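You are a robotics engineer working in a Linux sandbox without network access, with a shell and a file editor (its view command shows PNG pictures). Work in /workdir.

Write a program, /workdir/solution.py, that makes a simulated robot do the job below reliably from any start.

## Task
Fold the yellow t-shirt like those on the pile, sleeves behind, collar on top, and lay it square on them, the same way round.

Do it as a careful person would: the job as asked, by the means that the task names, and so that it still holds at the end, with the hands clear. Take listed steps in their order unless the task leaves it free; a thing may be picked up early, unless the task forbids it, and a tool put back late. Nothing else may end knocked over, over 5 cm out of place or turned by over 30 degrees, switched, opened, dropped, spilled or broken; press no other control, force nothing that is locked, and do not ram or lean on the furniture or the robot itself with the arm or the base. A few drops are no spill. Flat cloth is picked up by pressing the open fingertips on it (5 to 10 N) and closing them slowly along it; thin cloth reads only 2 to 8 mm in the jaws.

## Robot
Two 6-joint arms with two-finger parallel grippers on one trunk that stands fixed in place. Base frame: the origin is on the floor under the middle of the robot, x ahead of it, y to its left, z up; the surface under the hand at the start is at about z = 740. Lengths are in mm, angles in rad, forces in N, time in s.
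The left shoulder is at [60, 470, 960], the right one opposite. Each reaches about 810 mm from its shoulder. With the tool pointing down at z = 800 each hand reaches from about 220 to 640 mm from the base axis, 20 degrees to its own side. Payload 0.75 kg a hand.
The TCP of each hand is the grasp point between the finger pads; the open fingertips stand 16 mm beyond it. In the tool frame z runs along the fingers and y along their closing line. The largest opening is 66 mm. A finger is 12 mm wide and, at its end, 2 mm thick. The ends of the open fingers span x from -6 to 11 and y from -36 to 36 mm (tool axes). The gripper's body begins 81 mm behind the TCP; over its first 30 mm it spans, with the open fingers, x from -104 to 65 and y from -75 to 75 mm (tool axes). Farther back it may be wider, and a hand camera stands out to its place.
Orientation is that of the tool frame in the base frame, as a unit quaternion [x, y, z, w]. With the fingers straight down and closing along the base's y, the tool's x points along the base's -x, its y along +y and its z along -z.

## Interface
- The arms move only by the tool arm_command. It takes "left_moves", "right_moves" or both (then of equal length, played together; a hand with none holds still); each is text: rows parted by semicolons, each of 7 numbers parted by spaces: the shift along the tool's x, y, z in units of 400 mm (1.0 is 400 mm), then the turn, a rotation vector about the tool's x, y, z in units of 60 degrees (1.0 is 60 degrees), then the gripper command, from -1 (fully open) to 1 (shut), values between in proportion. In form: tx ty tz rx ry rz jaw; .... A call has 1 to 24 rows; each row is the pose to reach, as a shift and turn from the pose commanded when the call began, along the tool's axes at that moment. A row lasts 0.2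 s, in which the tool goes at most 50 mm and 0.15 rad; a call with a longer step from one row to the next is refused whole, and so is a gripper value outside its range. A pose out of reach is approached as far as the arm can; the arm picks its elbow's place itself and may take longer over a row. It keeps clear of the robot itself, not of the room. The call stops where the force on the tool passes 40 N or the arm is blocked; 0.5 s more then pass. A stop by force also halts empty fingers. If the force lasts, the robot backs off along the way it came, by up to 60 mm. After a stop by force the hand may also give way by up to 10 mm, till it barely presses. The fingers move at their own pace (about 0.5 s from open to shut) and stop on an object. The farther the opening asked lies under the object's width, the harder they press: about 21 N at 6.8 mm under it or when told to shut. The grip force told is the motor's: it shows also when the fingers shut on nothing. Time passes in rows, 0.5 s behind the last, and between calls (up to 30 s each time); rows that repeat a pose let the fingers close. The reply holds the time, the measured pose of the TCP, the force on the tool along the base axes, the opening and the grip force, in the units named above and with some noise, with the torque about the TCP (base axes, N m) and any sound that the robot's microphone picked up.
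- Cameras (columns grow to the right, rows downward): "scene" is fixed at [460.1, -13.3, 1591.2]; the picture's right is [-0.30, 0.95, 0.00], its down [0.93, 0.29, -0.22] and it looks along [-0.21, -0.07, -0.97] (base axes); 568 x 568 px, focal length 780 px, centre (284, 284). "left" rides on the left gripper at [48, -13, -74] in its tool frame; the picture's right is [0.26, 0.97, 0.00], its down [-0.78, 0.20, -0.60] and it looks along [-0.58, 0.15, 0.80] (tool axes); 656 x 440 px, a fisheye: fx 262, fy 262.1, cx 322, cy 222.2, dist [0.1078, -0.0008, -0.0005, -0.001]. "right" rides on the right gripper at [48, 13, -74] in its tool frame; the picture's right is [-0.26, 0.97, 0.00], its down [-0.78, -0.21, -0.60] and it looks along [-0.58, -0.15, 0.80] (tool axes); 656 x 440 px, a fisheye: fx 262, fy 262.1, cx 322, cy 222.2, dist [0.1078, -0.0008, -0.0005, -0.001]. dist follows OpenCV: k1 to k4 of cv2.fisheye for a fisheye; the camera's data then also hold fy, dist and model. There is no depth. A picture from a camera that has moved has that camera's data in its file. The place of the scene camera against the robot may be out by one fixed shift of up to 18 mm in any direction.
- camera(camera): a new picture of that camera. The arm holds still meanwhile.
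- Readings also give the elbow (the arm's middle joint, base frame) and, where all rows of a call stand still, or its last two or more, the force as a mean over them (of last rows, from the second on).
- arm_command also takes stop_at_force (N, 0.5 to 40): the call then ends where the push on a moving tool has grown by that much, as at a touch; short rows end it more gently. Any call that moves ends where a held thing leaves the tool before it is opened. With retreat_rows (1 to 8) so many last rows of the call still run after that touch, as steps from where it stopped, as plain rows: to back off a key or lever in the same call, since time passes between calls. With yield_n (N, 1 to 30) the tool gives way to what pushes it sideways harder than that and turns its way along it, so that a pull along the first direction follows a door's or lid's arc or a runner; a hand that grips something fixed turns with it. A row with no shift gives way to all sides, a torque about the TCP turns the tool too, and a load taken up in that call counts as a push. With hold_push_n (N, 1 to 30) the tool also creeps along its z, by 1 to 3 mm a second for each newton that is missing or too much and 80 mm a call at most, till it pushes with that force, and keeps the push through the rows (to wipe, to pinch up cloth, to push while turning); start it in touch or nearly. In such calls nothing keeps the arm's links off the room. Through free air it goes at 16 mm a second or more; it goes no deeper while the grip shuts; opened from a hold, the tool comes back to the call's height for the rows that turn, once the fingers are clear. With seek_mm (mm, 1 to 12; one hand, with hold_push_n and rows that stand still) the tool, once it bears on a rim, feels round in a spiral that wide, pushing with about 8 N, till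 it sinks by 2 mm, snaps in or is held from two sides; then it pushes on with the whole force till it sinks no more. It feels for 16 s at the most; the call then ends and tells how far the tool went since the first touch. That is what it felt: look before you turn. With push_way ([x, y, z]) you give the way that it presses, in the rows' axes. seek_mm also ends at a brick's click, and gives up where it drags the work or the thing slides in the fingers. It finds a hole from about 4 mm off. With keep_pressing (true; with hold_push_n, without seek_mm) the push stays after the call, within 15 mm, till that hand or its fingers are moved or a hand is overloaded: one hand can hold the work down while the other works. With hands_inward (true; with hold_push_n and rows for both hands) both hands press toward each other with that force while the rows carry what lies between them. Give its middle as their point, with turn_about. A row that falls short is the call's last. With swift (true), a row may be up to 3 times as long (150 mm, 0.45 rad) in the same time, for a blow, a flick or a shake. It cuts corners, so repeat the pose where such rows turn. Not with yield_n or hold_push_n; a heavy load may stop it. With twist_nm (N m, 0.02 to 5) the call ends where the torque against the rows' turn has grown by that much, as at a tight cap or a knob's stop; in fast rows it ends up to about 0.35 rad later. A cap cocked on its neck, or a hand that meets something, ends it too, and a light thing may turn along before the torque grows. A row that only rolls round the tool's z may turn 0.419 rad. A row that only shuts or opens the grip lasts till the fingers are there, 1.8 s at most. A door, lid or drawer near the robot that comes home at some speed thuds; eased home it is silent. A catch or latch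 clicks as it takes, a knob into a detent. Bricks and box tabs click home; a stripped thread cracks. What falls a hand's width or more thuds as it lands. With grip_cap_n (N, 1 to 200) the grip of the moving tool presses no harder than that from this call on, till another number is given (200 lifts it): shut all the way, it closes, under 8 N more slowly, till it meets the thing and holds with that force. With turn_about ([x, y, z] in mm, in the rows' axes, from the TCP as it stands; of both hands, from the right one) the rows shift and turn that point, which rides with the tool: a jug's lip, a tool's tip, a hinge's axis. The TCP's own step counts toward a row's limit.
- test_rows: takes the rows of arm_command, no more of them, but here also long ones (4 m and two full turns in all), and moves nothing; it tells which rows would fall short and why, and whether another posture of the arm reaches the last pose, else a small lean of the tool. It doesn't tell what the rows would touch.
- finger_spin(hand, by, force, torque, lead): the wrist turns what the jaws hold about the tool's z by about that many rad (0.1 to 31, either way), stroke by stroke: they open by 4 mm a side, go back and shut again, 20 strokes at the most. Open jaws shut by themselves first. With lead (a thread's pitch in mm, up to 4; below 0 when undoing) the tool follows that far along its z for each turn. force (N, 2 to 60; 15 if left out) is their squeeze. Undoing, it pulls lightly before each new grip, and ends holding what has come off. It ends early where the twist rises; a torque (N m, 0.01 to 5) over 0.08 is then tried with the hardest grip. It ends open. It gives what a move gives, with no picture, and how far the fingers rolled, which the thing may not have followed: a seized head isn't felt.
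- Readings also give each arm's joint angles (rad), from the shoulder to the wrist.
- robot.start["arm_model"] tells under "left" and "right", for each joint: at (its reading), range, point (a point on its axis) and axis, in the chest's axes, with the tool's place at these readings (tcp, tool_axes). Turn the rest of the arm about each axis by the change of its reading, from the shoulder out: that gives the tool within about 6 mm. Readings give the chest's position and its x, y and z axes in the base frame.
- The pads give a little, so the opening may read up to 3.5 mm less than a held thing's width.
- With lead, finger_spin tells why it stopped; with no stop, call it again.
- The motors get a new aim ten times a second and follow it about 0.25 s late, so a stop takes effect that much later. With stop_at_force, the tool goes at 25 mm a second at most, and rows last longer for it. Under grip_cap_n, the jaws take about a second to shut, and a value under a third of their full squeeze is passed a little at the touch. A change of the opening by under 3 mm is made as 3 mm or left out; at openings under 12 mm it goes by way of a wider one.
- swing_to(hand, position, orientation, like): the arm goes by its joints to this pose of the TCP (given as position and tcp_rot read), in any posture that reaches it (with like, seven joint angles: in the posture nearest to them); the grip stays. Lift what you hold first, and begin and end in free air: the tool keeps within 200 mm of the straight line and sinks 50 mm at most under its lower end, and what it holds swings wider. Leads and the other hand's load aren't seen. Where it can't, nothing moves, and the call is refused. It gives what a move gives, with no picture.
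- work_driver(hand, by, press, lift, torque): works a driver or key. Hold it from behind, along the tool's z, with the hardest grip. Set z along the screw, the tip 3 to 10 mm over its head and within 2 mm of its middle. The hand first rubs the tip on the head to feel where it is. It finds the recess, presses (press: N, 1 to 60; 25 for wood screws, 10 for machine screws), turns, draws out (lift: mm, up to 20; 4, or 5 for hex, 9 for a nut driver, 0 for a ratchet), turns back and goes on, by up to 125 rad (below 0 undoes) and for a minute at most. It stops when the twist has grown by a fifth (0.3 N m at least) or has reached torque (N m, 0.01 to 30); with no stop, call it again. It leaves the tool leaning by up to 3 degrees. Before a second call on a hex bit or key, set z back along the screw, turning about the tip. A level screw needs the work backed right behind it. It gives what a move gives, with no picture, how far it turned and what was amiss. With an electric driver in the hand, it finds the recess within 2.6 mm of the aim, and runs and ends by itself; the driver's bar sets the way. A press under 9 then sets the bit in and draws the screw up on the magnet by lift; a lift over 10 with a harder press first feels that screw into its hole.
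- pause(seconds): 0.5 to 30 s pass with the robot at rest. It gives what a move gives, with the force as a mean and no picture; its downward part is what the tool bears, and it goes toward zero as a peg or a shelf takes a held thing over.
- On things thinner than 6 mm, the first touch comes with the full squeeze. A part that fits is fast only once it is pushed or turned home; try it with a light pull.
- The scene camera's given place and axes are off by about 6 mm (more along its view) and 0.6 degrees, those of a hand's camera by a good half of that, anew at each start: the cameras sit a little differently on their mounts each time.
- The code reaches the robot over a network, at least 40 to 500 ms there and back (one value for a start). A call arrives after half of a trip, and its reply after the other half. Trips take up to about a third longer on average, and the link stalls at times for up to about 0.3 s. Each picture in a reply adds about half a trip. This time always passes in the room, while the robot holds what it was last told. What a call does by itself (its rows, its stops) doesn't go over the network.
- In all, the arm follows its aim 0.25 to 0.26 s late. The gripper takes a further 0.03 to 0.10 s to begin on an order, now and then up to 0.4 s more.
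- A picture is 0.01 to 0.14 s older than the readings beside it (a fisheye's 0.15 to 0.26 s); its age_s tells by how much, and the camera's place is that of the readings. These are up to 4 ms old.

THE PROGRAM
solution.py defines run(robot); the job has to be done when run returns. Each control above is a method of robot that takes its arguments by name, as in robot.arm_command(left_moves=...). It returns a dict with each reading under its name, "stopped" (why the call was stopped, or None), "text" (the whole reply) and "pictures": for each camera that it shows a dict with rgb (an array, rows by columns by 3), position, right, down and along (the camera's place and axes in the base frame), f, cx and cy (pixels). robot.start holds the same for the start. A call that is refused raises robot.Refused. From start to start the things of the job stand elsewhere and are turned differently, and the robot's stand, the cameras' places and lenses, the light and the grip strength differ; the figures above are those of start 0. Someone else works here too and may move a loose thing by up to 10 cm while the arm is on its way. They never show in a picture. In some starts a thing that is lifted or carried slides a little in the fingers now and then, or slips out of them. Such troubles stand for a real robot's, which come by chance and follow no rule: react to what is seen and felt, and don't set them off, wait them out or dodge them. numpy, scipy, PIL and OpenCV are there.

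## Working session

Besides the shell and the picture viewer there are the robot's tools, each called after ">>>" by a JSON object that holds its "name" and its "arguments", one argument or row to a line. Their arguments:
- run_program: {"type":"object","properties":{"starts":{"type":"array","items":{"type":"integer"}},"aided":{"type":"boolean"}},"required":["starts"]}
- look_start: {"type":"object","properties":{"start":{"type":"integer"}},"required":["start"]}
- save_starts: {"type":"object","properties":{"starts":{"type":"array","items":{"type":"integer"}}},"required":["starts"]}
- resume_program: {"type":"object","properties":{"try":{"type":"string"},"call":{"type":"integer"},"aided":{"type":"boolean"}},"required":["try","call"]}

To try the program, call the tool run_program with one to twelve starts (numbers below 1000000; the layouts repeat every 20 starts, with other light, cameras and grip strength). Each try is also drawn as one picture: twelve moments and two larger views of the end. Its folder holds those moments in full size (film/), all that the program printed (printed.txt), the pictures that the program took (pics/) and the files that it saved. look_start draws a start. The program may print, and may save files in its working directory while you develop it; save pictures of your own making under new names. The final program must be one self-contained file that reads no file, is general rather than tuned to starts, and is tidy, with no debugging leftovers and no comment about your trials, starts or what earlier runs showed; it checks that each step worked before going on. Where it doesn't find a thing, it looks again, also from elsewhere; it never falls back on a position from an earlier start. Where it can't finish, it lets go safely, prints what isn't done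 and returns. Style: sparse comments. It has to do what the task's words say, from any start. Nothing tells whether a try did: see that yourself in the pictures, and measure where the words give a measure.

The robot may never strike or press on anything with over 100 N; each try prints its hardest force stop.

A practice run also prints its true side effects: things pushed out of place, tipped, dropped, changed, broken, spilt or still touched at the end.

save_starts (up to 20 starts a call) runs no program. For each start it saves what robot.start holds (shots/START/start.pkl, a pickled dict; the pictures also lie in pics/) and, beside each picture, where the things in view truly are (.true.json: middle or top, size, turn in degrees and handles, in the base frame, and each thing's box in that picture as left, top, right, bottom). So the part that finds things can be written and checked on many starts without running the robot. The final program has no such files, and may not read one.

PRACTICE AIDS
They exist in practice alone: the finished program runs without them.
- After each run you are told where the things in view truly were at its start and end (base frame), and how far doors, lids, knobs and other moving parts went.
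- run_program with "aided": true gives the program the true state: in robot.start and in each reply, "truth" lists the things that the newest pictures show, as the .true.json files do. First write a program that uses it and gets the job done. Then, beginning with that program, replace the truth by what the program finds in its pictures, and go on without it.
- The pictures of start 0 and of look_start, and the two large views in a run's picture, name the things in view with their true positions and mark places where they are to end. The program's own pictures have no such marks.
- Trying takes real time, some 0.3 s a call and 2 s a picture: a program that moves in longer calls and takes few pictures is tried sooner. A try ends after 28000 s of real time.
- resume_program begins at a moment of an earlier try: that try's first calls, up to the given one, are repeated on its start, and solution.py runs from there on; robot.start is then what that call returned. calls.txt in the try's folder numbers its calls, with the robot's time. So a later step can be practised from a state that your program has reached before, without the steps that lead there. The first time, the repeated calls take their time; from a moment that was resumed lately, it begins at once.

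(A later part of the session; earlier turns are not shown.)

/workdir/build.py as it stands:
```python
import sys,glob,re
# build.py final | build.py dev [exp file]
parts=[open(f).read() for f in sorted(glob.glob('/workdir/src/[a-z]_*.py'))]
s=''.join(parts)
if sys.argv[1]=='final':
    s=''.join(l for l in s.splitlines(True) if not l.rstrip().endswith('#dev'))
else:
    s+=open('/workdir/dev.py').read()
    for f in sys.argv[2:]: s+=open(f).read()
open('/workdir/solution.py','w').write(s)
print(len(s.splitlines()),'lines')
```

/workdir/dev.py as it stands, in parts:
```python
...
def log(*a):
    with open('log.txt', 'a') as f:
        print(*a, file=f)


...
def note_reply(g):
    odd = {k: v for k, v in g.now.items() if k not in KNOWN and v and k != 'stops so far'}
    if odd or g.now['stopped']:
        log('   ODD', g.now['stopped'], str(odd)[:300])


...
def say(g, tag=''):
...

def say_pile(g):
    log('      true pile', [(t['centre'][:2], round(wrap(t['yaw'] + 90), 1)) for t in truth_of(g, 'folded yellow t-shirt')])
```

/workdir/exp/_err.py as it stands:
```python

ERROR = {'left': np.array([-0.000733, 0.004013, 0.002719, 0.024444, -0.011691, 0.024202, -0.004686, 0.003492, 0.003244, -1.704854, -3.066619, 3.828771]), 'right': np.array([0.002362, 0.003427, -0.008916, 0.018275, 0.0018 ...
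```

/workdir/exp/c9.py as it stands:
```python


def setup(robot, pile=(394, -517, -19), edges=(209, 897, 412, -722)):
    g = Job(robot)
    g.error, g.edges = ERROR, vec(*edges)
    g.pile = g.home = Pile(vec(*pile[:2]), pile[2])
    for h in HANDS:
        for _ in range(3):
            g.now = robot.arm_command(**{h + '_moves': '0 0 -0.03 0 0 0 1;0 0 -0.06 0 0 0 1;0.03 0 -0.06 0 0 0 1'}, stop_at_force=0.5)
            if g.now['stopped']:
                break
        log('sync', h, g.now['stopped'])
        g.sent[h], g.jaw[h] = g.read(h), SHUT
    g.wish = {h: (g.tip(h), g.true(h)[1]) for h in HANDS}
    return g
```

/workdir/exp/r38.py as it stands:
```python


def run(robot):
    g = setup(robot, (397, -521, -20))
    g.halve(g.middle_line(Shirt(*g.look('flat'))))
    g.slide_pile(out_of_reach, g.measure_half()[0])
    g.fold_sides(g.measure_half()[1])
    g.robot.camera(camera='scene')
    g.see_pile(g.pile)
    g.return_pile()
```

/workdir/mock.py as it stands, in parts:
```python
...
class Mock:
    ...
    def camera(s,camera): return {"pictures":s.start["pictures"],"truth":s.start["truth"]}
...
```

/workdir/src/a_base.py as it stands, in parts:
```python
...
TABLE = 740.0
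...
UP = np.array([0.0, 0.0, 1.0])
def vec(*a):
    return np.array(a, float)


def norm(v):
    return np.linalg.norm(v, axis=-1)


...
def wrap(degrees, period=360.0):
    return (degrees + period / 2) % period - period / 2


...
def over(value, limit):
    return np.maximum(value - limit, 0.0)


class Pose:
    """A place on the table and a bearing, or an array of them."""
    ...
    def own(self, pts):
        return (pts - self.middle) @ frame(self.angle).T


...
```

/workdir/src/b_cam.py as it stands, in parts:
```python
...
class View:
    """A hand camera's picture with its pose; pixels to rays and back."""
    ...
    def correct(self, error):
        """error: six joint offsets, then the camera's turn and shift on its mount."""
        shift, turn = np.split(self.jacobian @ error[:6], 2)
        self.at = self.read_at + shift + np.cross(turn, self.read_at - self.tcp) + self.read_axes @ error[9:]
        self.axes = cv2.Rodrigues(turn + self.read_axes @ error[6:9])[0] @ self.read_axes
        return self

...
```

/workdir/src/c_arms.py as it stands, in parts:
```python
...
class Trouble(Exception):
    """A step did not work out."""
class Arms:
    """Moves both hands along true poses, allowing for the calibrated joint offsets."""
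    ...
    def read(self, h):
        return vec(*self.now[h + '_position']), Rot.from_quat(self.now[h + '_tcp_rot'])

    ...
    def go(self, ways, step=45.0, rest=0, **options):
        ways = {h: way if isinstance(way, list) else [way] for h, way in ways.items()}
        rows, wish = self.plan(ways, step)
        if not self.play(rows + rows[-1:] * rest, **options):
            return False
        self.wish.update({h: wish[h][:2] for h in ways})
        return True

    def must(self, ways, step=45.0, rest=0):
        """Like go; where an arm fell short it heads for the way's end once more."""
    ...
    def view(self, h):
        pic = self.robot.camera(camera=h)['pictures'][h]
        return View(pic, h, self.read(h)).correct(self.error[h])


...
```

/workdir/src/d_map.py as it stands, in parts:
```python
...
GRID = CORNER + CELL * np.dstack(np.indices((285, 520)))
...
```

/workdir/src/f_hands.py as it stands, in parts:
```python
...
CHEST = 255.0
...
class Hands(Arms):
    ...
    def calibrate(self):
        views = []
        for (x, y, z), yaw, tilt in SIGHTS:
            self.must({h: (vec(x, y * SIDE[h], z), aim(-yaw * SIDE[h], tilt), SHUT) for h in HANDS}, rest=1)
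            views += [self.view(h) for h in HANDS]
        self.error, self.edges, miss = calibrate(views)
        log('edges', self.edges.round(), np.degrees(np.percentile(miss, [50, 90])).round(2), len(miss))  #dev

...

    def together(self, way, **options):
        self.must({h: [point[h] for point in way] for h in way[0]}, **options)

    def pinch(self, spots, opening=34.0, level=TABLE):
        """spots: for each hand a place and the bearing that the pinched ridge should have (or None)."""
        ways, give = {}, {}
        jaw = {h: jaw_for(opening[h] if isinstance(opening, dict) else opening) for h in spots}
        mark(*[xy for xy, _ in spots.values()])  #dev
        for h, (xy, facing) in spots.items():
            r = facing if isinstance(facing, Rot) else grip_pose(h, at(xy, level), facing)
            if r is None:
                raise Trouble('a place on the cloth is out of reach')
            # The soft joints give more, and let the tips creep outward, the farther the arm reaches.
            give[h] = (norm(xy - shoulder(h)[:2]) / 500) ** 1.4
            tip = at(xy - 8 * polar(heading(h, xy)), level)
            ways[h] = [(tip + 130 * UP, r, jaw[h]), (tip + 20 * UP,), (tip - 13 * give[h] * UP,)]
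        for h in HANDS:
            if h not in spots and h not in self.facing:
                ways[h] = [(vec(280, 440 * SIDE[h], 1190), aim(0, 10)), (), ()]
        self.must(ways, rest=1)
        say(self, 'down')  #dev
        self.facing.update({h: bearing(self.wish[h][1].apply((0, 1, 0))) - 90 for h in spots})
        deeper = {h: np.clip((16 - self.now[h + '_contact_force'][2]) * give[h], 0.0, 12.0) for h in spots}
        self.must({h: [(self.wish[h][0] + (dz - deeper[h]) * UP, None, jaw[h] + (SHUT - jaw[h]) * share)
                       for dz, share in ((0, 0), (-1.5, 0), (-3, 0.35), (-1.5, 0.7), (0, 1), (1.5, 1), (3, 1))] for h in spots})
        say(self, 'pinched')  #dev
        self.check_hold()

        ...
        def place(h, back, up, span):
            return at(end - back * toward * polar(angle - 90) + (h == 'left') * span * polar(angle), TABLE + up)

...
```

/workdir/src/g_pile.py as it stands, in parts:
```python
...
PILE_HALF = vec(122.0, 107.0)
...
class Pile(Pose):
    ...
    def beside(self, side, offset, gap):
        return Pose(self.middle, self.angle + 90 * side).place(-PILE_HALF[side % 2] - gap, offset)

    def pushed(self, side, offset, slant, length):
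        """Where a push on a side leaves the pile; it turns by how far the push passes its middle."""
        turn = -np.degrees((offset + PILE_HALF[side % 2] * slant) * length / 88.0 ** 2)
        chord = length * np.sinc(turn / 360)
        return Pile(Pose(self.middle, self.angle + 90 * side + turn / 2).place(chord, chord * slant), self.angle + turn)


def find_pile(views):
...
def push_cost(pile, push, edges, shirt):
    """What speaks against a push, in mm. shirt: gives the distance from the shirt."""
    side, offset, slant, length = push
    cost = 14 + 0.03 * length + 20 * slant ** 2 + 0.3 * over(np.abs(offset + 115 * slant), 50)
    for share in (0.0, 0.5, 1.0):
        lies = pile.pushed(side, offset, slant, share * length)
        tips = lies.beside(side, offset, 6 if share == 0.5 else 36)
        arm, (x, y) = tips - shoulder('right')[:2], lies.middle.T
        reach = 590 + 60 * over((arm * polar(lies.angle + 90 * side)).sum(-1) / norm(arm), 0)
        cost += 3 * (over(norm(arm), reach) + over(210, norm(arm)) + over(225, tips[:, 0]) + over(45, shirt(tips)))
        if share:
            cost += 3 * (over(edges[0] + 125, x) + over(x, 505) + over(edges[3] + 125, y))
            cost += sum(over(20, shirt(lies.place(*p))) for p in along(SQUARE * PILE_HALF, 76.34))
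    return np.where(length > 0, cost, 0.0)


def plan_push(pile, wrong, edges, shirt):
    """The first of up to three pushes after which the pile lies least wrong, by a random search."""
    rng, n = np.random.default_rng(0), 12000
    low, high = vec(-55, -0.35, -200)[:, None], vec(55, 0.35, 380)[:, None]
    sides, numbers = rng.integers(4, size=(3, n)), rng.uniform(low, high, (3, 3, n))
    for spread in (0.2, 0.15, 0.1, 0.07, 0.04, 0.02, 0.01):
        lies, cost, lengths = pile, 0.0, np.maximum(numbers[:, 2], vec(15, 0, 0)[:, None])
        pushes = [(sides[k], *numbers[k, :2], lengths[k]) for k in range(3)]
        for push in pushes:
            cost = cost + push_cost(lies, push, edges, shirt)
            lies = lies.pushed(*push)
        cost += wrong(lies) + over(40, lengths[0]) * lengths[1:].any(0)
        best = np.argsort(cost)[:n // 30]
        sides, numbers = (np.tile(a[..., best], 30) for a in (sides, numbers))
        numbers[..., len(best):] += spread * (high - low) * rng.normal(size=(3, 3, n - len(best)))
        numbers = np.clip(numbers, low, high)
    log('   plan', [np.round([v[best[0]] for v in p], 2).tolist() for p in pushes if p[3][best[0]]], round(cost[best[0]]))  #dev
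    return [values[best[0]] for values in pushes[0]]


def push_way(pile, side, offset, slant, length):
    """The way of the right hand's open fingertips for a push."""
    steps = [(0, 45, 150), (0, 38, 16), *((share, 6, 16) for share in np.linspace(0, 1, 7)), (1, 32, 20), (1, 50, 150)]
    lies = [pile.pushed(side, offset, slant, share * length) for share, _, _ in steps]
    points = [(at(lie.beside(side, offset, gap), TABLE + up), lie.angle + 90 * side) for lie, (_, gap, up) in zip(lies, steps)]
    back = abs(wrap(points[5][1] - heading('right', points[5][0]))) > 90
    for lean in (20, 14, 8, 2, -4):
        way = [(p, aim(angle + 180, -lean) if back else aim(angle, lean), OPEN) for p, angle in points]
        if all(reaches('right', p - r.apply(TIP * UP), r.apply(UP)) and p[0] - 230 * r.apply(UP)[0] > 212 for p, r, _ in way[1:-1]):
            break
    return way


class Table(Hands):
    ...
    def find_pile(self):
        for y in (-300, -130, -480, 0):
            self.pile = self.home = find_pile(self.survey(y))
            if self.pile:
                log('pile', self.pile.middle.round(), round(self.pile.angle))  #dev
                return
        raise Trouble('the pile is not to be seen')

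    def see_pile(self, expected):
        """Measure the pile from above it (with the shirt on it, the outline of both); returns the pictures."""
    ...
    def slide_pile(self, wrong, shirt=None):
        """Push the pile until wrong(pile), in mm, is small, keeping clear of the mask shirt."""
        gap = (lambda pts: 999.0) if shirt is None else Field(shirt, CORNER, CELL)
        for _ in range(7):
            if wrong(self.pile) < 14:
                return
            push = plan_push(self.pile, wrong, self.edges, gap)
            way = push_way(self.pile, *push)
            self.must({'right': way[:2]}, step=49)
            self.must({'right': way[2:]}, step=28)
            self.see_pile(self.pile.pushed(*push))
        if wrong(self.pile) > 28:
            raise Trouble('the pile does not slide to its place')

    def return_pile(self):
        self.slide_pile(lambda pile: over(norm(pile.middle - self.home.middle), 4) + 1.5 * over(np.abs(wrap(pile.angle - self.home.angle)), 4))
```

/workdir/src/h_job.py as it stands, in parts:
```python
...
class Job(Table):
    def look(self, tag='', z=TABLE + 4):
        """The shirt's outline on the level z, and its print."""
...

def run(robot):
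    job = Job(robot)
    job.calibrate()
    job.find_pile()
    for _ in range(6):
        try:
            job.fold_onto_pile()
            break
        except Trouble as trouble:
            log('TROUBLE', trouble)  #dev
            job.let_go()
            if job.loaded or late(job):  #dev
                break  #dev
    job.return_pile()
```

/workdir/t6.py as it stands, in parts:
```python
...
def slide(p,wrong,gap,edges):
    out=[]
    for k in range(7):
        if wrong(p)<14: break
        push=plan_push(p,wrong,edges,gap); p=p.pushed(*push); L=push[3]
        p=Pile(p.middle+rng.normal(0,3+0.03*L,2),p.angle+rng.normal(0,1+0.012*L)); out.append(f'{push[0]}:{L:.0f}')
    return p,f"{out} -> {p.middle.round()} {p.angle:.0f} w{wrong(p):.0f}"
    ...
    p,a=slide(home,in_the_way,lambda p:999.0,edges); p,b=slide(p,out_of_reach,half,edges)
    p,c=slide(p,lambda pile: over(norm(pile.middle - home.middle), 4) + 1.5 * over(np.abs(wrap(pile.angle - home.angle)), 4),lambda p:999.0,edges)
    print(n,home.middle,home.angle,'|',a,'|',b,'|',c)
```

View /workdir/v/a.png

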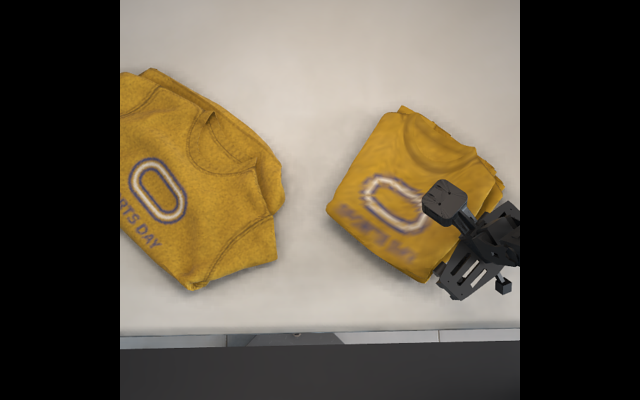

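```bash
cd /workdir && python - <<'E'
s=open('src/c_arms.py').read()
s=s.replace("        pic = self.robot.camera(camera=h)['pictures'][h]\n","        pic = self.robot.camera(camera=h)['pictures'][h]\n")
open('src/c_arms.py','w').write(s)
s=open('dev.py').read()
s=s.replace("        log('   ODD', g.now['stopped'], str(odd)[:300])","        log('   ODD', str(g.now['stopped'])[:90], str(odd)[:200])\n        if g.now['stopped']:\n            say(g, 'stop')\n            log('      joints', g.now['left_joint angles'], g.now['right_joint angles'], g.now['left_moment'], g.now['right_moment'])")
a=s.index('def say_pile')
s=s[:a]+'''def say_pile(g):
    T = sorted(SEEN.get('pile', []), key=lambda t: -t['centre'][2])
    if T:
        top = Pose(vec(*T[0]['centre'][:2]), wrap(T[0]['yaw'] + 90))
        log('      true pile', top.middle, round(top.angle), 'lower', top.own(vec(*T[-1]['centre'][:2])).round(), round(wrap(T[-1]['yaw'] - T[0]['yaw'])))
        for t in SEEN.get('shirt', []):
            log('      on pile: corners', top.own(np.array(t['corners'])[:, :2]).round().astype(int).tolist(), 'own', top.own(np.array(t['own_corners'])[:, :2]).round().astype(int).tolist(), 'neck', top.own(vec(*t['neck'][:2])).round(), 'top', t['top_z']) if g.loaded else None
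    SEEN.clear()


SEEN = {}


def view(self, h):
    reply = self.robot.camera(camera=h)
    for key, name in (('pile', 'folded yellow t-shirt'), ('shirt', 'yellow t-shirt')):
        found = [t for t in reply.get('truth', []) if t['name'] == name]
        if found:
            SEEN[key] = found
    return View(reply['pictures'][h], h, self.read(h)).correct(self.error[h])


Arms.view = view
'''
open('dev.py','w').write(s)
s=open('src/g_pile.py').read()
s=s.replace("steps = [(0, 45, 150), (0, 38, 16), *((share, 6, 16) for share in np.linspace(0, 1, 7)), (1, 32, 20), (1, 50, 150)]","steps = [(0, 45, 150), (0, 38, 8), *((share, 6, 8) for share in np.linspace(0, 1, 7)), (1, 32, 16), (1, 50, 150)]")
s=s.replace('''            self.must({'right': way[2:]}, step=28)
''','''            say(self, 'down')  #dev
            self.must({'right': way[2:-2]}, step=28)
            say(self, f'pushed {way[-3][0].round()} {way[-3][1].apply(UP).round(2)} {self.now["right_joint angles"]}')  #dev
            self.must({'right': way[-2:]})
''')
open('src/g_pile.py','w').write(s)
open('exp/r39.py','w').write('''

def run(robot):
    g = Job(robot)
    g.calibrate()
    g.find_pile()
    say_pile(g)
    try:
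        g.slide_pile(in_the_way)
        mask = g.look('heap')[0]
        y = min(GRID[mask][:, 1].min() - 185, -195)
        g.slide_pile(lambda p: over(norm(p.middle - (405, y)), 8) + over(np.abs(p.angle + 55), 5), mask)
        g.return_pile()
    except Trouble as t:
        log('TROUBLE', t)
''')
E
python build.py dev exp/r39.py
```

```text
1207 lines
```

>>> {"name": "run_program", "arguments": {
  "starts": [1,7,8,10,13,17],
  "aided": true
}}

```text
start 1: the program ran to its end; ended at 126 s after 87 calls; force stops 0; side effects: none; picture: runs/044_start1/film.png
truly, at the start (base frame, mm): yellow t-shirt middle [465.0, -5.0, 775.0], its own corners (two of the hem, then the upper outer ends) [[389.0, -34.0, 742.0], [452.0, 14.0, 741.0], [520.0, -89.0, 741.0], [380.0, 37.0, 743.0]], the middle of its top edge [571.0, -15.0, 742.0], 17% lying open; folded yellow t-shirt middle [398.0, -517.0, 771.0], turned -108.0 degrees; folded yellow t-shirt middle [407.0, -516.0, 750.0], turned -111.0 degrees
truly, at the end (base frame, mm): yellow t-shirt middle [465.0, -5.0, 775.0], its own corners (two of the hem, then the upper outer ends) [[389.0, -34.0, 742.0], [452.0, 14.0, 741.0], [520.0, -89.0, 741.0], [380.0, 37.0, 743.0]], the middle of its top edge [571.0, -15.0, 742.0], 17% lying open

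start 7: the program ran to its end; ended at 122 s after 78 calls; force stops 0; side effects: none; picture: runs/044_start7/film.png
truly, at the start (base frame, mm): yellow t-shirt middle [430.0, -3.0, 775.0], its own corners (two of the hem, then the upper outer ends) [[350.0, -15.0, 742.0], [421.0, 18.0, 741.0], [465.0, -97.0, 741.0], [356.0, 56.0, 743.0]], the middle of its top edge [531.0, -36.0, 742.0], 17% lying open; folded yellow t-shirt middle [391.0, -498.0, 771.0], turned -81.0 degrees; folded yellow t-shirt middle [402.0, -486.0, 750.0], turned -84.0 degrees
truly, at the end (base frame, mm): yellow t-shirt middle [430.0, -3.0, 775.0], its own corners (two of the hem, then the upper outer ends) [[350.0, -15.0, 742.0], [421.0, 18.0, 741.0], [465.0, -97.0, 741.0], [356.0, 56.0, 743.0]], the middle of its top edge [531.0, -36.0, 742.0], 17% lying open

start 8: the program ran to its end; ended at 75 s after 52 calls; force stops 0; side effects: sports pile was pushed out of place; picture: runs/044_start8/film.png
truly, at the start (base frame, mm): yellow t-shirt middle [528.0, 80.0, 775.0], its own corners (two of the hem, then the upper outer ends) [[450.0, 98.0, 742.0], [528.0, 103.0, 741.0], [527.0, -20.0, 741.0], [482.0, 162.0, 743.0]], the middle of its top edge [610.0, 12.0, 742.0], 17% lying open; folded yellow t-shirt middle [498.0, -317.0, 771.0], turned -96.0 degrees
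truly, at the end (base frame, mm): yellow t-shirt middle [528.0, 80.0, 775.0], its own corners (two of the hem, then the upper outer ends) [[450.0, 98.0, 742.0], [528.0, 103.0, 741.0], [527.0, -20.0, 741.0], [482.0, 162.0, 743.0]], the middle of its top edge [610.0, 12.0, 742.0], 17% lying open; folded yellow t-shirt middle [347.0, -229.0, 771.0], turned -130.0 degrees; folded yellow t-shirt middle [358.0, -230.0, 750.0], turned -133.0 degrees

start 10: the program ran to its end; ended at 202 s after 123 calls; force stops 0; side effects: none; picture: runs/044_start10/film.png
truly, at the start (base frame, mm): yellow t-shirt middle [401.0, -36.0, 775.0], its own corners (two of the hem, then the upper outer ends) [[323.0, -14.0, 742.0], [401.0, -13.0, 741.0], [395.0, -136.0, 741.0], [358.0, 48.0, 743.0]], the middle of its top edge [480.0, -107.0, 742.0], 17% lying open; folded yellow t-shirt middle [469.0, -354.0, 771.0], turned -71.0 degrees; folded yellow t-shirt middle [478.0, -341.0, 750.0], turned -74.0 degrees
truly, at the end (base frame, mm): yellow t-shirt middle [402.0, -39.0, 772.0], its own corners (two of the hem, then the upper outer ends) [[323.0, -14.0, 742.0], [401.0, -13.0, 741.0], [395.0, -136.0, 741.0], [358.0, 48.0, 743.0]], the middle of its top edge [480.0, -107.0, 742.0], 18% lying open

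start 13: the program ran to its end; ended at 100 s after 70 calls; force stops 0; side effects: sports pile was pushed out of place; picture: runs/044_start13/film.png
truly, at the start (base frame, mm): yellow t-shirt middle [445.0, 217.0, 775.0], its own corners (two of the hem, then the upper outer ends) [[365.0, 218.0, 742.0], [440.0, 239.0, 741.0], [465.0, 119.0, 741.0], [382.0, 287.0, 743.0]], the middle of its top edge [540.0, 168.0, 742.0], 17% lying open; folded yellow t-shirt middle [425.0, -195.0, 771.0], turned -82.0 degrees; folded yellow t-shirt middle [437.0, -184.0, 750.0], turned -85.0 degrees
truly, at the end (base frame, mm): yellow t-shirt middle [445.0, 217.0, 775.0], its own corners (two of the hem, then the upper outer ends) [[365.0, 218.0, 742.0], [440.0, 239.0, 741.0], [465.0, 119.0, 741.0], [382.0, 287.0, 743.0]], the middle of its top edge [540.0, 168.0, 742.0], 17% lying open; folded yellow t-shirt middle [376.0, -207.0, 771.0], turned -141.0 degrees; folded yellow t-shirt middle [377.0, -216.0, 750.0], turned -143.0 degrees

start 17: the program ran to its end; ended at 121 s after 87 calls; force stops 0; side effects: none; picture: runs/044_start17/film.png
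truly, at the start (base frame, mm): yellow t-shirt middle [498.0, -98.0, 775.0], its own corners (two of the hem, then the upper outer ends) [[424.0, -66.0, 742.0], [502.0, -76.0, 741.0], [479.0, -197.0, 741.0], [467.0, -9.0, 743.0]], the middle of its top edge [566.0, -180.0, 742.0], 17% lying open; folded yellow t-shirt middle [395.0, -525.0, 771.0], turned -110.0 degrees; folded yellow t-shirt middle [405.0, -523.0, 750.0], turned -112.0 degrees
truly, at the end (base frame, mm): yellow t-shirt middle [498.0, -98.0, 775.0], its own corners (two of the hem, then the upper outer ends) [[424.0, -66.0, 742.0], [502.0, -76.0, 741.0], [479.0, -197.0, 741.0], [467.0, -9.0, 743.0]], the middle of its top edge [566.0, -180.0, 742.0], 17% lying open
```

```bash
cd /workdir && for n in 1 7 8 10 13 17; do echo "=== $n"; grep -v "  own " runs/044_start$n/log.txt | sed -E 's/\| l [^|]*//' | cut -c1-190; done | head -230
```

```text
=== 1
edges [ 191.  889.  412. -724.] [0.02 0.07] 78
pile [ 393. -517.] -19
      true pile [ 398. -517.] -18 lower [8. 4.] -3
[45.2 69s] look 0 heap area 26 | r [ 270 -126 1227] d[ 0  5 -8] F[-1 -2 -5] w0.0
   plan [[1.0, -2.19, 0.12, 186.49], [2.0, 48.47, -0.01, 64.13]] 36
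[52.3 75s] down | r [ 351 -652  752] d[2 2 4] F[ 0 -1  4] w66.0
[55.9 79s] pushed [ 393. -435.  748.] [ 0.19  0.28 -0.94] [-0.103, 0.363, 0.0, 2.342, 0.906, 0.391, -1.834] | r [ 389 -432  745] d[-4  2 -3] F[ 2 -1 -2] w66.0
[63.2 90s] pile [ 454. -348.] -30 fit 0.99 expected [ 454. -340.] -34 | r [ 269 -370 1232] d[-1  0 -2] F[2 1 2] w0.0
      true pile [ 462. -347.] -30 lower [0. 0.] 0
   plan [[2.0, 55.0, -0.04, 71.11]] 16
[69.9 96s] down | r [ 571 -474  755] d[5 0 8] F[2 0 2] w66.0
[72.3 98s] pushed [ 430. -435.  748.] [-0.19  0.28 -0.94] [-0.079, 0.606, 0.0, 1.834, 0.387, 0.946, 0.695] | r [ 429 -433  742] d[-1  0 -6] F[ 8 -1 -3] w66.0
[79.5 107s] pile [ 383. -295.] -51 fit 1.00 expected [ 404. -298.] -56 | r [ 271 -326 1232] d[ 1  2 -3] F[-1  1 -3] w0.0
      true pile [ 391. -296.] -51 lower [ 7. -1.] -1
   plan [[1.0, 55.0, -0.05, 17.76]] 15
[85.2 111s] down | r [ 242 -340  755] d[6 3 7] F[0 1 3] w65.8
[87.6 114s] pushed [ 274. -299.  748.] [ 0.03  0.02 -1.  ] [0.654, 0.241, 0.0, 2.447, 0.04, 0.384, 0.129] | r [ 274 -300  752] d[ 1 -1  4] F[-4 -5  3] w65.8
[94.4 124s] pile [ 394. -286.] -54 fit 0.96 expected [ 398. -285.] -58 | r [ 268 -312 1231] d[-2  3 -3] F[ 1 -1 -3] w0.0
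      true pile [ 403. -286.] -56 lower [ 8. -3.] 0
   plan [[0.0, -25.37, -0.02, 99.6], [3.0, -15.06, 0.02, 173.98]] 36
[99.6 127s] down | r [ 284 -165  754] d[3 6 6] F[1 2 2] w65.8
[102.0 129s] pushed [ 344. -306.  748.] [ 0.28 -0.19 -0.94] [0.738, 0.384, 0.0, 2.29, -0.689, 0.489, 2.019] | r [ 342 -303  745] d[-1  3 -3] F[ 3  5 -4] w65.8
[108.6 138s] pile [ 452. -350.] -36 fit 1.00 expected [ 464. -357.] -34 | r [ 269 -387 1231] d[-1  0 -3] F[ 1 -1 -2] w0.0
      true pile [ 463. -349.] -37 lower [0. 0.] 0
   plan [[3.0, -27.04, 0.1, 173.44]] 19
[113.9 142s] down | r [ 518 -217  751] d[1 1 3] F[-7 -4  2] w66.0
[117.5 146s] pushed [ 396. -397.  748.] [-0.09 -0.33 -0.94] [0.377, 0.545, 0.0, 1.958, -0.298, 0.883, -0.646] | r [ 394 -394  743] d[-1  3 -5] F[ 6  4 -4] w66.0
[125.1 157s] pile [ 382. -504.] -21 fit 1.00 expected [ 392. -513.] -15 | r [ 269 -548 1230] d[-1 -6 -4] F[ 1  0 -3] w0.0
      true pile [ 391. -502.] -20 lower [ 4. -6.] 0
=== 7
edges [ 212.  848.  413. -720.] [0.02 0.06] 82
pile [ 397. -493.] 9
      true pile [ 391. -498.] 9 lower [13. 10.] -3
[51.7 71s] look 0 heap area 27 | r [ 268 -128 1234] d[-2  2 -1] F[2 2 3] w0.0
   plan [[1.0, 7.33, 0.3, 203.06]] 22
[58.6 76s] down | r [ 414 -633  752] d[3 5 4] F[ 2 -2  3] w66.0
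[62.3 80s] pushed [ 320. -358.  748.] [ 0.11  0.09 -0.99] [0.353, 0.236, 0.0, 2.487, 0.208, 0.328, -0.487] | r [ 319 -359  750] d[-2 -1  2] F[-5 -4  6] w66.0
[69.7 90s] pile [ 416. -308.] -43 fit 0.96 expected [ 412. -291.] -50 | r [ 267 -318 1227] d[-2  3 -7] F[ 2  1 -2] w0.0
      true pile [ 415. -310.] -46 lower [0. 0.] 0
   plan [[2.0, 50.57, -0.01, 18.3]] 15
[76.3 94s] down | r [ 501 -455  754] d[3 0 7] F[ 3 -1  2] w66.0
[78.8 97s] pushed [ 447. -425.  748.] [-0.22  0.26 -0.94] [-0.04, 0.654, 0.0, 1.738, 0.323, 1.068, 0.67] | r [ 445 -425  740] d[-2  1 -7] F[10 -1  0] w66.0
[86.5 106s] pile [ 391. -283.] -48 fit 0.93 expected [ 403. -295.] -50 | r [ 270 -324 1231] d[ 0  1 -4] F[ 1  0 -4] w0.0
      true pile [ 391. -285.] -51 lower [10. -7.] 0
   plan [[0.0, -5.84, -0.05, 66.0], [3.0, -47.49, 0.07, 168.34]] 35
[92.3 110s] down | r [ 282 -163  759] d[ 1  4 11] F[1 2 3] w66.0
[95.0 113s] pushed [ 337. -250.  748.] [ 0.25 -0.23 -0.94] [0.885, 0.473, 0.0, 2.103, -0.565, 0.716, 2.135] | r [ 335 -246  743] d[-2  5 -4] F[ 2  7 -3] w66.0
[102.6 123s] pile [ 429. -316.] -40 fit 1.00 expected [ 435. -333.] -43 | r [ 271 -363 1231] d[ 1  0 -4] F[ 1 -1 -3] w0.0
      true pile [ 429. -318.] -41 lower [0. 0.] 0
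   plan [[3.0, -44.36, 0.05, 182.47]] 20
[108.5 126s] down | r [ 493 -172  756] d[3 5 8] F[3 1 3] w66.0
[112.2 130s] pushed [ 328. -389.  748.] [ 0.05 -0.24 -0.97] [0.476, 0.346, 0.0, 2.34, -0.424, 0.614, -0.887] | r [ 327 -385  742] d[-1  4 -5] F[ 6  5 -6] w66.0
[121.1 140s] pile [ 391. -483.] 7 fit 0.95 expected [ 396. -489.] 13 | r [ 270 -524 1228] d[ 0 -5 -6] F[ 0  1 -4] w0.0
      true pile [ 387. -484.] 10 lower [8. 3.] -3
=== 8
edges [ 247.  943.  565. -568.] [0.02 0.07] 78
pile [ 491. -318.] -10
      true pile [ 498. -317.] -6 lower [0. 0.] 0
[47.7 70s] look 0 heap area 30 | r [ 270 -126 1226] d[ 0  5 -9] F[ 0  1 -3] w0.0
   plan [[2.0, 55.0, -0.04, 142.12], [1.0, -37.01, 0.07, 19.6]] 33
[54.5 75s] down | r [ 639 -396  750] d[0 3 2] F[5 0 3] w65.6
[58.2 79s] pushed [ 395. -371.  748.] [ 0.03 -0.06 -1.  ] [0.325, 0.435, 0.0, 2.108, -0.063, 0.583, 1.47] | r [ 394 -370  742] d[-1  1 -6] F[ 8  3 -4] w65.6
[65.9 90s] pile [ 343. -228.] -39 fit 0.95 expected [ 384. -232.] -62 | r [ 269 -262 1228] d[-1  0 -7] F[ 1 -2 -6] w0.0
      true pile [ 347. -229.] -40 lower [9. 6.] -3
   plan [[0.0, 17.68, 0.18, 108.56], [2.0, 7.47, -0.2, 84.8]] 35
   ODD stopped in row 23 (right hand): the arm was blocked (arm near the robot's body); the comma {'stopped in row 23 (right hand)': "the arm was blocked (arm near the robot's body); the com
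[74.4 95s] stop | r [ 229 -115  828] d[ -36  148 -405] F[ 0 -3 -4] w66.0
      joints [0.904, -0.293, 0.0, 1.271, -0.281, 1.941, 0.724] [1.145, 0.333, 0.0, 1.876, -0.014, 0.922, -1.307] [0.05, -0.02, 0.03] [0.19, -0.13, 0.08]
TROUBLE stopped in row 23 (right hand): the arm was blocked (arm near the robot's body); the commanded pose is now the measured one
=== 10
edges [ 194.  849.  462. -500.] [0.02 0.05] 58
pile [ 472. -352.] 18
      true pile [ 469. -354.] 19 lower [0. 0.] 0
[48.9 69s] look 0 heap area 27 | r [ 269 -128 1230] d[-1  2 -4] F[2 2 3] w0.0
   plan [[2.0, 31.07, 0.3, 98.21], [1.0, 27.9, 0.18, 54.49]] 40
[55.3 73s] down | r [ 634 -328  754] d[1 4 6] F[4 1 2] w66.0
[58.9 77s] pushed [ 468. -462.  748.] [ 0.06 -0.04 -1.  ] [0.028, 0.534, 0.0, 1.918, 0.019, 0.667, 0.553] | r [ 467 -456  741] d[ 0  6 -7] F[ 9  0 -3] w66.0
[66.5 88s] pile [ 354. -358.] -20 fit 0.98 expected [ 374. -370.] -31 | r [ 270 -401 1230] d[ 0 -2 -4] F[ 0  0 -3] w0.0
      true pile [ 351. -359.] -18 lower [11.  1.] 0
   plan [[1.0, 34.1, 0.07, 57.54], [0.0, 42.37, 0.05, 40.3]] 31
[72.5 92s] down | r [ 276 -479  752] d[4 3 5] F[ 2 -1  2] w65.8
[74.9 95s] pushed [ 282. -373.  748.] [ 0.02  0.03 -1.  ] [0.372, 0.195, 0.0, 2.552, 0.127, 0.379, -0.634] | r [ 283 -373  750] d[1 1 2] F[-5 -4  4] w65.8
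[82.4 105s] pile [ 382. -306.] -33 fit 1.00 expected [ 378. -305.] -38 | r [ 270 -336 1230] d[ 0 -1 -4] F[ 1  0 -4] w0.0
      true pile [ 381. -305.] -34 lower [10. -5.] 2
   plan [[0.0, 49.57, 0.02, 38.42]] 18
[88.7 110s] down | r [ 279 -173  755] d[3 4 7] F[1 2 2] w66.0
[91.2 112s] pushed [ 363. -202.  748.] [ 0.16 -0.18 -0.97] [0.838, 0.543, 0.0, 1.878, -0.297, 0.791, 1.892] | r [ 363 -201  752] d[0 2 4] F[-6 -5  3] w66.0
[98.4 122s] pile [ 405. -324.] -41 fit 1.00 expected [ 411. -331.] -48 | r [ 271 -362 1230] d[ 1 -1 -4] F[ 1 -1 -3] w0.0
      true pile [ 407. -324.] -44 lower [-0. -6.] 5
   plan [[0.0, -55.0, -0.27, 83.76]] 39
[104.0 125s] down | r [ 252 -256  755] d[3 6 7] F[1 2 3] w65.5
[107.7 129s] pushed [ 368. -449.  748.] [ 0.13  0.03 -0.99] [0.04, 0.284, 0.0, 2.395, 0.171, 0.349, -0.346] | r [ 366 -444  749] d[-1  5  1] F[-6  1  3] w65.5
[114.8 139s] pile [ 480. -356.] -8 fit 1.00 expected [ 479. -364.] 14 | r [ 270 -397 1230] d[ 0 -2 -4] F[ 0 -1 -4] w0.0
   plan [[2.0, -20.24, -0.26, 15.0]] 43
[120.8 143s] down | r [ 643 -356  752] d[2 2 5] F[2 0 2] w66.0
[123.5 145s] pushed [ 594. -336.  748.] [ 0.07 -0.   -1.  ] [0.223, 0.904, 0.0, 1.159, 0.035, 1.04, 0.255] | r [ 596 -341  741] d[ 2 -5 -6] F[ 9  1 -4] w66.0
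[131.5 156s] pile [ 452. -352.] -6 fit 0.96 expected [ 465. -351.] -2 | r [ 269 -382 1231] d[-1 -2 -4] F[ 1  0 -4] w0.0
      true pile [ 450. -353.] -4 lower [0. 0.] 0
   plan [[0.0, -49.24, -0.01, 24.07]] 31
[136.8 159s] down | r [ 292 -381  754] d[4 5 6] F[1 2 3] w66.0
[139.2 161s] pushed [ 351. -409.  748.] [ 0.03  0.   -1.  ] [0.195, 0.29, 0.0, 2.358, 0.068, 0.475, 0.087] | r [ 350 -406  751] d[-1  4  3] F[-6 -1  2] w66.0
[146.2 170s] pile [ 470. -354.] -1 fit 0.94 expected [ 476. -353.] 3 | r [ 270 -384 1230] d[ 0 -2 -4] F[ 1 -1 -3] w0.0
   plan [[1.0, -49.1, -0.01, 15.0]] 38
[152.9 174s] down | r [ 518 -498  753] d[2 2 5] F[ 1 -1  3] w65.8
[155.4 176s] pushed [ 528. -448.  748.] [-0.03  0.34 -0.94] [-0.127, 0.728, 0.0, 1.543, 0.485, 1.004, 1.079] | r [ 527 -446  749] d[0 2 2] F[-9  1  4] w65.8
[164.0 187s] pile [ 471. -331.] 5 fit 0.95 expected [ 470. -339.] 4 | r [ 270 -370 1231] d[ 0 -1 -3] F[ 0  0 -3] w0.0
   plan [[3.0, -45.38, -0.04, 24.55]] 15
[170.7 192s] down | r [ 415 -187  756] d[2 4 8] F[2 2 2] w66.0
[173.2 202s] pushed [ 403. -257.  748.] [ 0.08 -0.33 -0.94] [0.703, 0.646, 0.0, 1.744, -0.318, 0.99, -0.899] | r [ 401 -256  742] d[-1  2 -5] F[ 6  5 -3] w66.0
[182.2 218s] pile [ 473. -344.] 7 fit 0.93 expected [ 474. -355.] 14 | r [ 270 -387 1230] d[ 0 -1 -4] F[ 1  1 -3] w0.0
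   plan [[3.0, -43.91, -0.05, 15.0]] 20
[189.0 223s] down | r [ 414 -201  755] d[2 5 7] F[0 2 2] w66.0
[191.5 232s] pushed [ 407. -258.  748.] [ 0.07 -0.33 -0.94] [0.696, 0.653, 0.0, 1.731, -0.316, 0.995, -0.89] | r [ 405 -257  742] d[-2  2 -6] F[ 6  6 -1] w66.0
[200.4 246s] pile [ 474. -347.] 8 fit 0.93 expected [ 475. -359.] 13 | r [ 270 -392 1231] d[ 0 -3 -3] F[ 2  0 -2] w0.0
=== 13
edges [ 212.  848.  610. -519.] [0.02 0.05] 64
pile [ 430. -192.] 10
      true pile [ 425. -195.] 8 lower [0. 0.] 0
   plan [[3.0, 30.58, 0.02, 167.3]] 19
[45.2 63s] down | r [435 -41 757] d[0 3 9] F[-2 -2  3] w65.9
[48.9 68s] pushed [ 487. -271.  748.] [-0.07 -0.12 -0.99] [0.487, 0.792, 0.0, 1.403, -0.113, 1.115, -0.576] | r [ 482 -265  740] d[-4  6 -7] F[10  9 -2] w65.9
[56.2 78s] pile [ 394. -349.] -29 fit 0.98 expected [ 404. -354.] -30 | r [ 269 -387 1231] d[-1 -4 -4] F[ 0  0 -4] w0.0
      true pile [ 393. -354.] -31 lower [7. 5.] -3
[62.6 86s] look 1 heap area 28 | r [ 268 -130 1230] d[-2  0 -4] F[ 0 -2 -6] w0.0
   plan [[1.0, -0.01, 0.08, 107.87], [2.0, 46.74, -0.07, 69.26]] 34
[68.8 92s] down | r [ 328 -470  753] d[4 5 5] F[2 0 2] w65.9
[71.2 94s] pushed [ 379. -346.  748.] [ 0.14  0.2  -0.97] [0.278, 0.33, 0.0, 2.309, 0.487, 0.37, -1.176] | r [ 379 -344  754] d[0 1 6] F[-7 -6 13] w65.9
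[78.2 103s] pile [ 443. -251.] -36 fit 0.93 expected [ 445. -254.] -36 | r [ 268 -286 1231] d[-2 -1 -3] F[ 0  0 -3] w0.0
      true pile [ 440. -261.] -33 lower [0. 0.] 0
   plan [[2.0, 54.66, -0.04, 63.56]] 16
[84.1 108s] down | r [ 543 -386  754] d[2 2 7] F[2 0 2] w65.9
[86.5 110s] pushed [ 422. -340.  748.] [-0.18  0.29 -0.94] [0.168, 0.604, 0.0, 1.85, 0.396, 0.93, 0.846] | r [ 420 -339  741] d[-1  1 -7] F[ 8  0 -6] w65.9
[93.7 120s] pile [ 382. -197.] -52 fit 0.94 expected [ 403. -203.] -59 | r [ 268 -233 1230] d[-2  0 -5] F[ 1  0 -4] w0.0
      true pile [ 376. -207.] -51 lower [ 8. -5.] -2
   plan [[1.0, 55.0, -0.16, 21.73]] 15
   ODD stopped in row 11 (right hand): the arm was blocked (arm near the robot's body); the comma {'stopped in row 11 (right hand)': "the arm was blocked (arm near the robot's body); the com
[99.4 124s] stop | r [ 229 -244  845] d[ -35  -11 -389] F[-1  0 -5] w65.9
      joints [0.939, -0.29, 0.0, 1.262, -0.335, 1.937, 0.806] [0.942, -0.021, 0.0, 2.323, -0.058, 0.84, 0.264] [-0.06, 0.02, -0.06] [0.09, -0.09, 0.02]
TROUBLE stopped in row 11 (right hand): the arm was blocked (arm near the robot's body); the commanded pose is now the measured one
=== 17
edges [ 208.  897.  412. -722.] [0.02 0.06] 78
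pile [ 397. -520.] -20
      true pile [ 395. -525.] -20 lower [9. 5.] -2
[43.8 66s] look 0 heap area 29 | r [ 269 -126 1226] d[-1  5 -9] F[ 0 -2 -6] w0.0
   plan [[1.0, 18.28, 0.02, 108.52], [2.0, 34.24, 0.04, 53.15]] 33
[51.0 71s] down | r [ 332 -648  751] d[2 2 3] F[ 1 -2  2] w65.9
[53.4 73s] pushed [ 365. -504.  748.] [ 0.2   0.27 -0.94] [-0.353, 0.346, 0.0, 2.389, 0.841, 0.468, -1.993] | r [ 365 -503  745] d[ 0  2 -3] F[ 5 -4 -4] w65.9
[60.3 83s] pile [ 440. -423.] -30 fit 0.99 expected [ 447. -424.] -37 | r [ 270 -457 1231] d[ 0 -3 -4] F[ 2 -1 -1] w0.0
      true pile [ 439. -425.] -31 lower [0. 0.] 0
   plan [[2.0, 48.58, 0.01, 53.28]] 16
[66.7 87s] down | r [ 555 -543  752] d[1 3 4] F[ 3 -1  2] w65.5
[69.1 89s] pushed [ 444. -519.  748.] [-0.22  0.26 -0.94] [-0.239, 0.679, 0.0, 1.682, 0.227, 1.096, 0.546] | r [ 446 -515  742] d[ 1  3 -6] F[10 -3 -3] w65.5
[76.0 98s] pile [ 389. -386.] -43 fit 0.99 expected [ 399. -390.] -50 | r [ 270 -421 1231] d[ 1 -2 -4] F[ 1  0 -2] w0.0
      true pile [ 388. -389.] -43 lower [ 4. -0.] -2
   plan [[0.0, 28.83, 0.18, 18.57]] 16
[81.7 102s] down | r [ 295 -251  756] d[4 5 8] F[0 3 3] w65.9
[84.1 104s] pushed [ 344. -281.  748.] [ 0.22 -0.26 -0.94] [0.805, 0.426, 0.0, 2.157, -0.585, 0.67, 2.215] | r [ 343 -279  751] d[-1  2  3] F[-6 -5  3] w65.9
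[91.0 114s] pile [ 397. -394.] -43 fit 0.99 expected [ 404. -397.] -50 | r [ 270 -428 1230] d[ 0 -1 -4] F[ 1 -1 -4] w0.0
      true pile [ 397. -397.] -43 lower [ 2. -1.] -2
   plan [[0.0, -9.64, -0.1, 52.48], [3.0, -27.14, 0.03, 95.58]] 33
[96.0 117s] down | r [ 277 -286  756] d[4 7 8] F[1 3 3] w65.9
[98.4 119s] pushed [ 324. -367.  748.] [ 0.2  -0.14 -0.97] [0.546, 0.284, 0.0, 2.457, -0.63, 0.377, 1.791] | r [ 323 -364  745] d[-1  3 -3] F[ 6  4 -5] w65.9
[105.0 128s] pile [ 432. -420.] -34 fit 1.00 expected [ 435. -431.] -34 | r [ 271 -463 1229] d[ 1 -3 -6] F[ 2 -1 -4] w0.0
      true pile [ 433. -424.] -33 lower [0. 0.] 0
   plan [[3.0, -30.9, 0.08, 103.67]] 17
[110.3 132s] down | r [ 488 -279  755] d[2 3 7] F[4 2 3] w65.9
[112.7 134s] pushed [ 398. -400.  748.] [-0.1  -0.33 -0.94] [0.377, 0.546, 0.0, 1.955, -0.351, 0.909, -0.593] | r [ 396 -396  742] d[-2  4 -6] F[ 8  4 -2] w65.9
[120.2 144s] pile [ 393. -511.] -21 fit 0.99 expected [ 395. -517.] -16 | r [ 270 -552 1227] d[ 0 -5 -8] F[ 1  0 -2] w0.0
      true pile [ 392. -512.] -20 lower [ 1. -4.] -1
```

```bash
cd /workdir && python - <<'E'
s=open('src/g_pile.py').read()
s=s.replace("length / 88.0 ** 2","length / 98.0 ** 2")
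s=s.replace("return Pose(self.middle, self.angle + 90 * side).place(-PILE_HALF[side % 2] - gap, offset)","return Pose(self.place(8.0, 0.0), self.angle + 90 * side).place(-PILE_HALF[side % 2] - gap, offset)")
s=s.replace("6 if share == 0.5 else 36","6 if share == 0.5 else 32").replace("over(225, tips[:, 0])","over(CHEST, tips[:, 0])")
s=s.replace("over(edges[0] + 125, x) + over(x, 505)","over(max(edges[0] + 125, 385), x) + over(x, 505)")
s=s.replace("[(0, 45, 150), (0, 38, 8),","[(0, 36, 150), (0, 32, 8),").replace("(1, 32, 16), (1, 50, 150)]","(1, 26, 16), (1, 34, 150)]")
s=s.replace("def plan_push(pile, wrong, edges, shirt):","def plan_push(pile, wrong, edges, shirt, rng):").replace("rng, n = np.random.default_rng(0), 12000","n = 12000")
a=s.index("        for _ in range(7):\n            if wrong")
s=s[:a]+'''        for attempt in range(8):
            if wrong(self.pile) < 14 + attempt:
                return
            push = plan_push(self.pile, wrong, self.edges, gap, np.random.default_rng(attempt))
            way, expected = push_way(self.pile, *push), self.pile
            if self.go({'right': way[:2]}, step=49):
                expected = self.pile.pushed(*push)
                self.go({'right': way[2:]}, step=28)
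            self.rise('right')
            self.see_pile(expected)
        if wrong(self.pile) > 28:
            raise Trouble('the pile does not slide to its place')

    def return_pile(self):
        self.slide_pile(lambda pile: 0.7 * np.hypot(norm(pile.middle - self.home.middle), 1.2 * wrap(pile.angle - self.home.angle)))
'''
open('src/g_pile.py','w').write(s)
s=open('src/f_hands.py').read()
s=s.replace('''    def together(self''','''    def rise(self, h):
        """Lift a hand that was left low down."""
        x, y, z = self.wish[h][0]
        if z < TABLE + 120:
            self.must({h: (vec(max(x, CHEST), y, TABLE + 150),)})

    def together(self''')
open('src/f_hands.py','w').write(s)
E
sed -i 's/plan_push(p,wrong,edges,gap)/plan_push(p,wrong,edges,gap,np.random.default_rng(k))/; s/lambda pile: over(norm(pile.middle - home.middle), 4) + 1.5 \* over(np.abs(wrap(pile.angle - home.angle)), 4)/lambda pile: 0.7*np.hypot(norm(pile.middle-home.middle),1.2*wrap(pile.angle-home.angle))/' t6.py; python t6.py; python build.py dev exp/_err.py exp/c9.py exp/r38.py
```

```text
1 [ 398. -517.] -18.0 | [] -> [ 398. -517.] -18 w1 | ['1:234', '2:127'] -> [ 401. -192.] -56 w0 | ['0:121', '3:244'] -> [ 401. -517.] -16 w3
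2 [ 425. -337.] -10.0 | [] -> [ 425. -337.] -10 w2 | ['1:95', '2:67'] -> [ 413. -198.] -57 w0 | ['0:82', '3:90'] -> [ 423. -329.] -8 w6
3 [ 399. -302.] -14.0 | ['3:51'] -> [ 373. -360.] -27 w0 | ['1:186'] -> [ 438. -175.] -52 w9 | ['0:203', '2:154'] -> [ 415. -297.] -12 w12
4 [ 466. -347.] -4.0 | [] -> [ 466. -347.] -4 w3 | ['1:81', '2:112'] -> [ 406. -207.] -59 w6 | ['0:144', '2:16', '3:15'] -> [ 465. -348.] -14 w9
5 [ 479. -408.] -9.0 | [] -> [ 479. -408.] -9 w2 | ['1:123', '2:120'] -> [ 418. -204.] -55 w13 | ['0:142', '3:84'] -> [ 479. -407.] -11 w2
6 [ 417. -376.] -11.0 | [] -> [ 417. -376.] -11 w2 | ['1:117', '2:78'] -> [ 392. -201.] -60 w3 | ['0:100', '3:112'] -> [ 412. -371.] -10 w5
7 [ 391. -498.] 9.0 | [] -> [ 391. -498.] 9 w4 | ['1:261', '2:73'] -> [ 414. -198.] -55 w4 | ['0:68', '3:253'] -> [ 400. -491.] 6 w8
8 [ 498. -317.] -6.0 | [] -> [ 498. -317.] -6 w5 | ['1:60', '2:108'] -> [ 425. -189.] -56 w2 | ['0:139', '3:21'] -> [ 496. -321.] -19 w12
10 [ 469. -354.] 19.0 | [] -> [ 469. -354.] 19 w5 | ['1:143', '2:89'] -> [ 395. -177.] -43 w2 | ['0:84', '3:132'] -> [ 476. -357.] 14 w7
11 [ 415. -292.] -2.0 | ['3:47'] -> [ 408. -339.] -15 w2 | ['1:96', '2:71'] -> [ 406. -206.] -56 w8 | ['0:139', '2:92'] -> [ 419. -275.] -5 w13
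12 [ 476. -235.] 7.0 | ['3:122'] -> [ 450. -350.] -31 w5 | ['1:51', '2:138'] -> [ 390. -201.] -57 w0 | ['0:134', '1:77'] -> [ 476. -241.] 5 w5
13 [ 425. -195.] 8.0 | ['3:164'] -> [ 411. -354.] -30 w0 | ['1:93', '2:104'] -> [ 398. -201.] -60 w3 | ['1:45', '0:76', '2:72', '0:17', '2:15', '0:15'] -> [ 431. -187.] -1 w11
14 [ 460. -315.] 3.0 | [] -> [ 460. -315.] 3 w3 | ['1:100', '2:82'] -> [ 396. -180.] -45 w1 | ['0:89', '3:91'] -> [ 451. -312.] 5 w7
17 [ 395. -525.] -20.0 | [] -> [ 395. -525.] -20 w1 | ['1:271', '2:90'] -> [ 436. -189.] -59 w11 | ['0:147', '3:211'] -> [ 397. -529.] -16 w5
18 [ 420. -462.] -25.0 | [] -> [ 420. -462.] -25 w0 | ['1:189', '2:141'] -> [ 380. -196.] -57 w11 | ['0:189', '3:122'] -> [ 433. -469.] -24 w11
1226 lines
```

>>> {"name": "resume_program", "arguments": {
  "try": "026_start17",
  "call": 106,
  "aided": true
}}

```text
start 17: the program ran to its end; ended at 373 s after 89 calls; force stops 1, the hardest at 40 N; side effects: none; picture: runs/045_start17/film.png
truly, at the start (base frame, mm): yellow t-shirt middle [498.0, -98.0, 775.0], its own corners (two of the hem, then the upper outer ends) [[424.0, -66.0, 742.0], [502.0, -76.0, 741.0], [479.0, -197.0, 741.0], [467.0, -9.0, 743.0]], the middle of its top edge [566.0, -180.0, 742.0], 17% lying open; folded yellow t-shirt middle [395.0, -525.0, 771.0], turned -110.0 degrees; folded yellow t-shirt middle [405.0, -523.0, 750.0], turned -112.0 degrees
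truly, at the end (base frame, mm): yellow t-shirt middle [372.0, -512.0, 794.0], its own corners (two of the hem, then the upper outer ends) [[473.0, -566.0, 783.0], [464.0, -563.0, 796.0], [384.0, -441.0, 792.0], [370.0, -551.0, 782.0]], the middle of its top edge [454.0, -584.0, 802.0], 26% lying open
```

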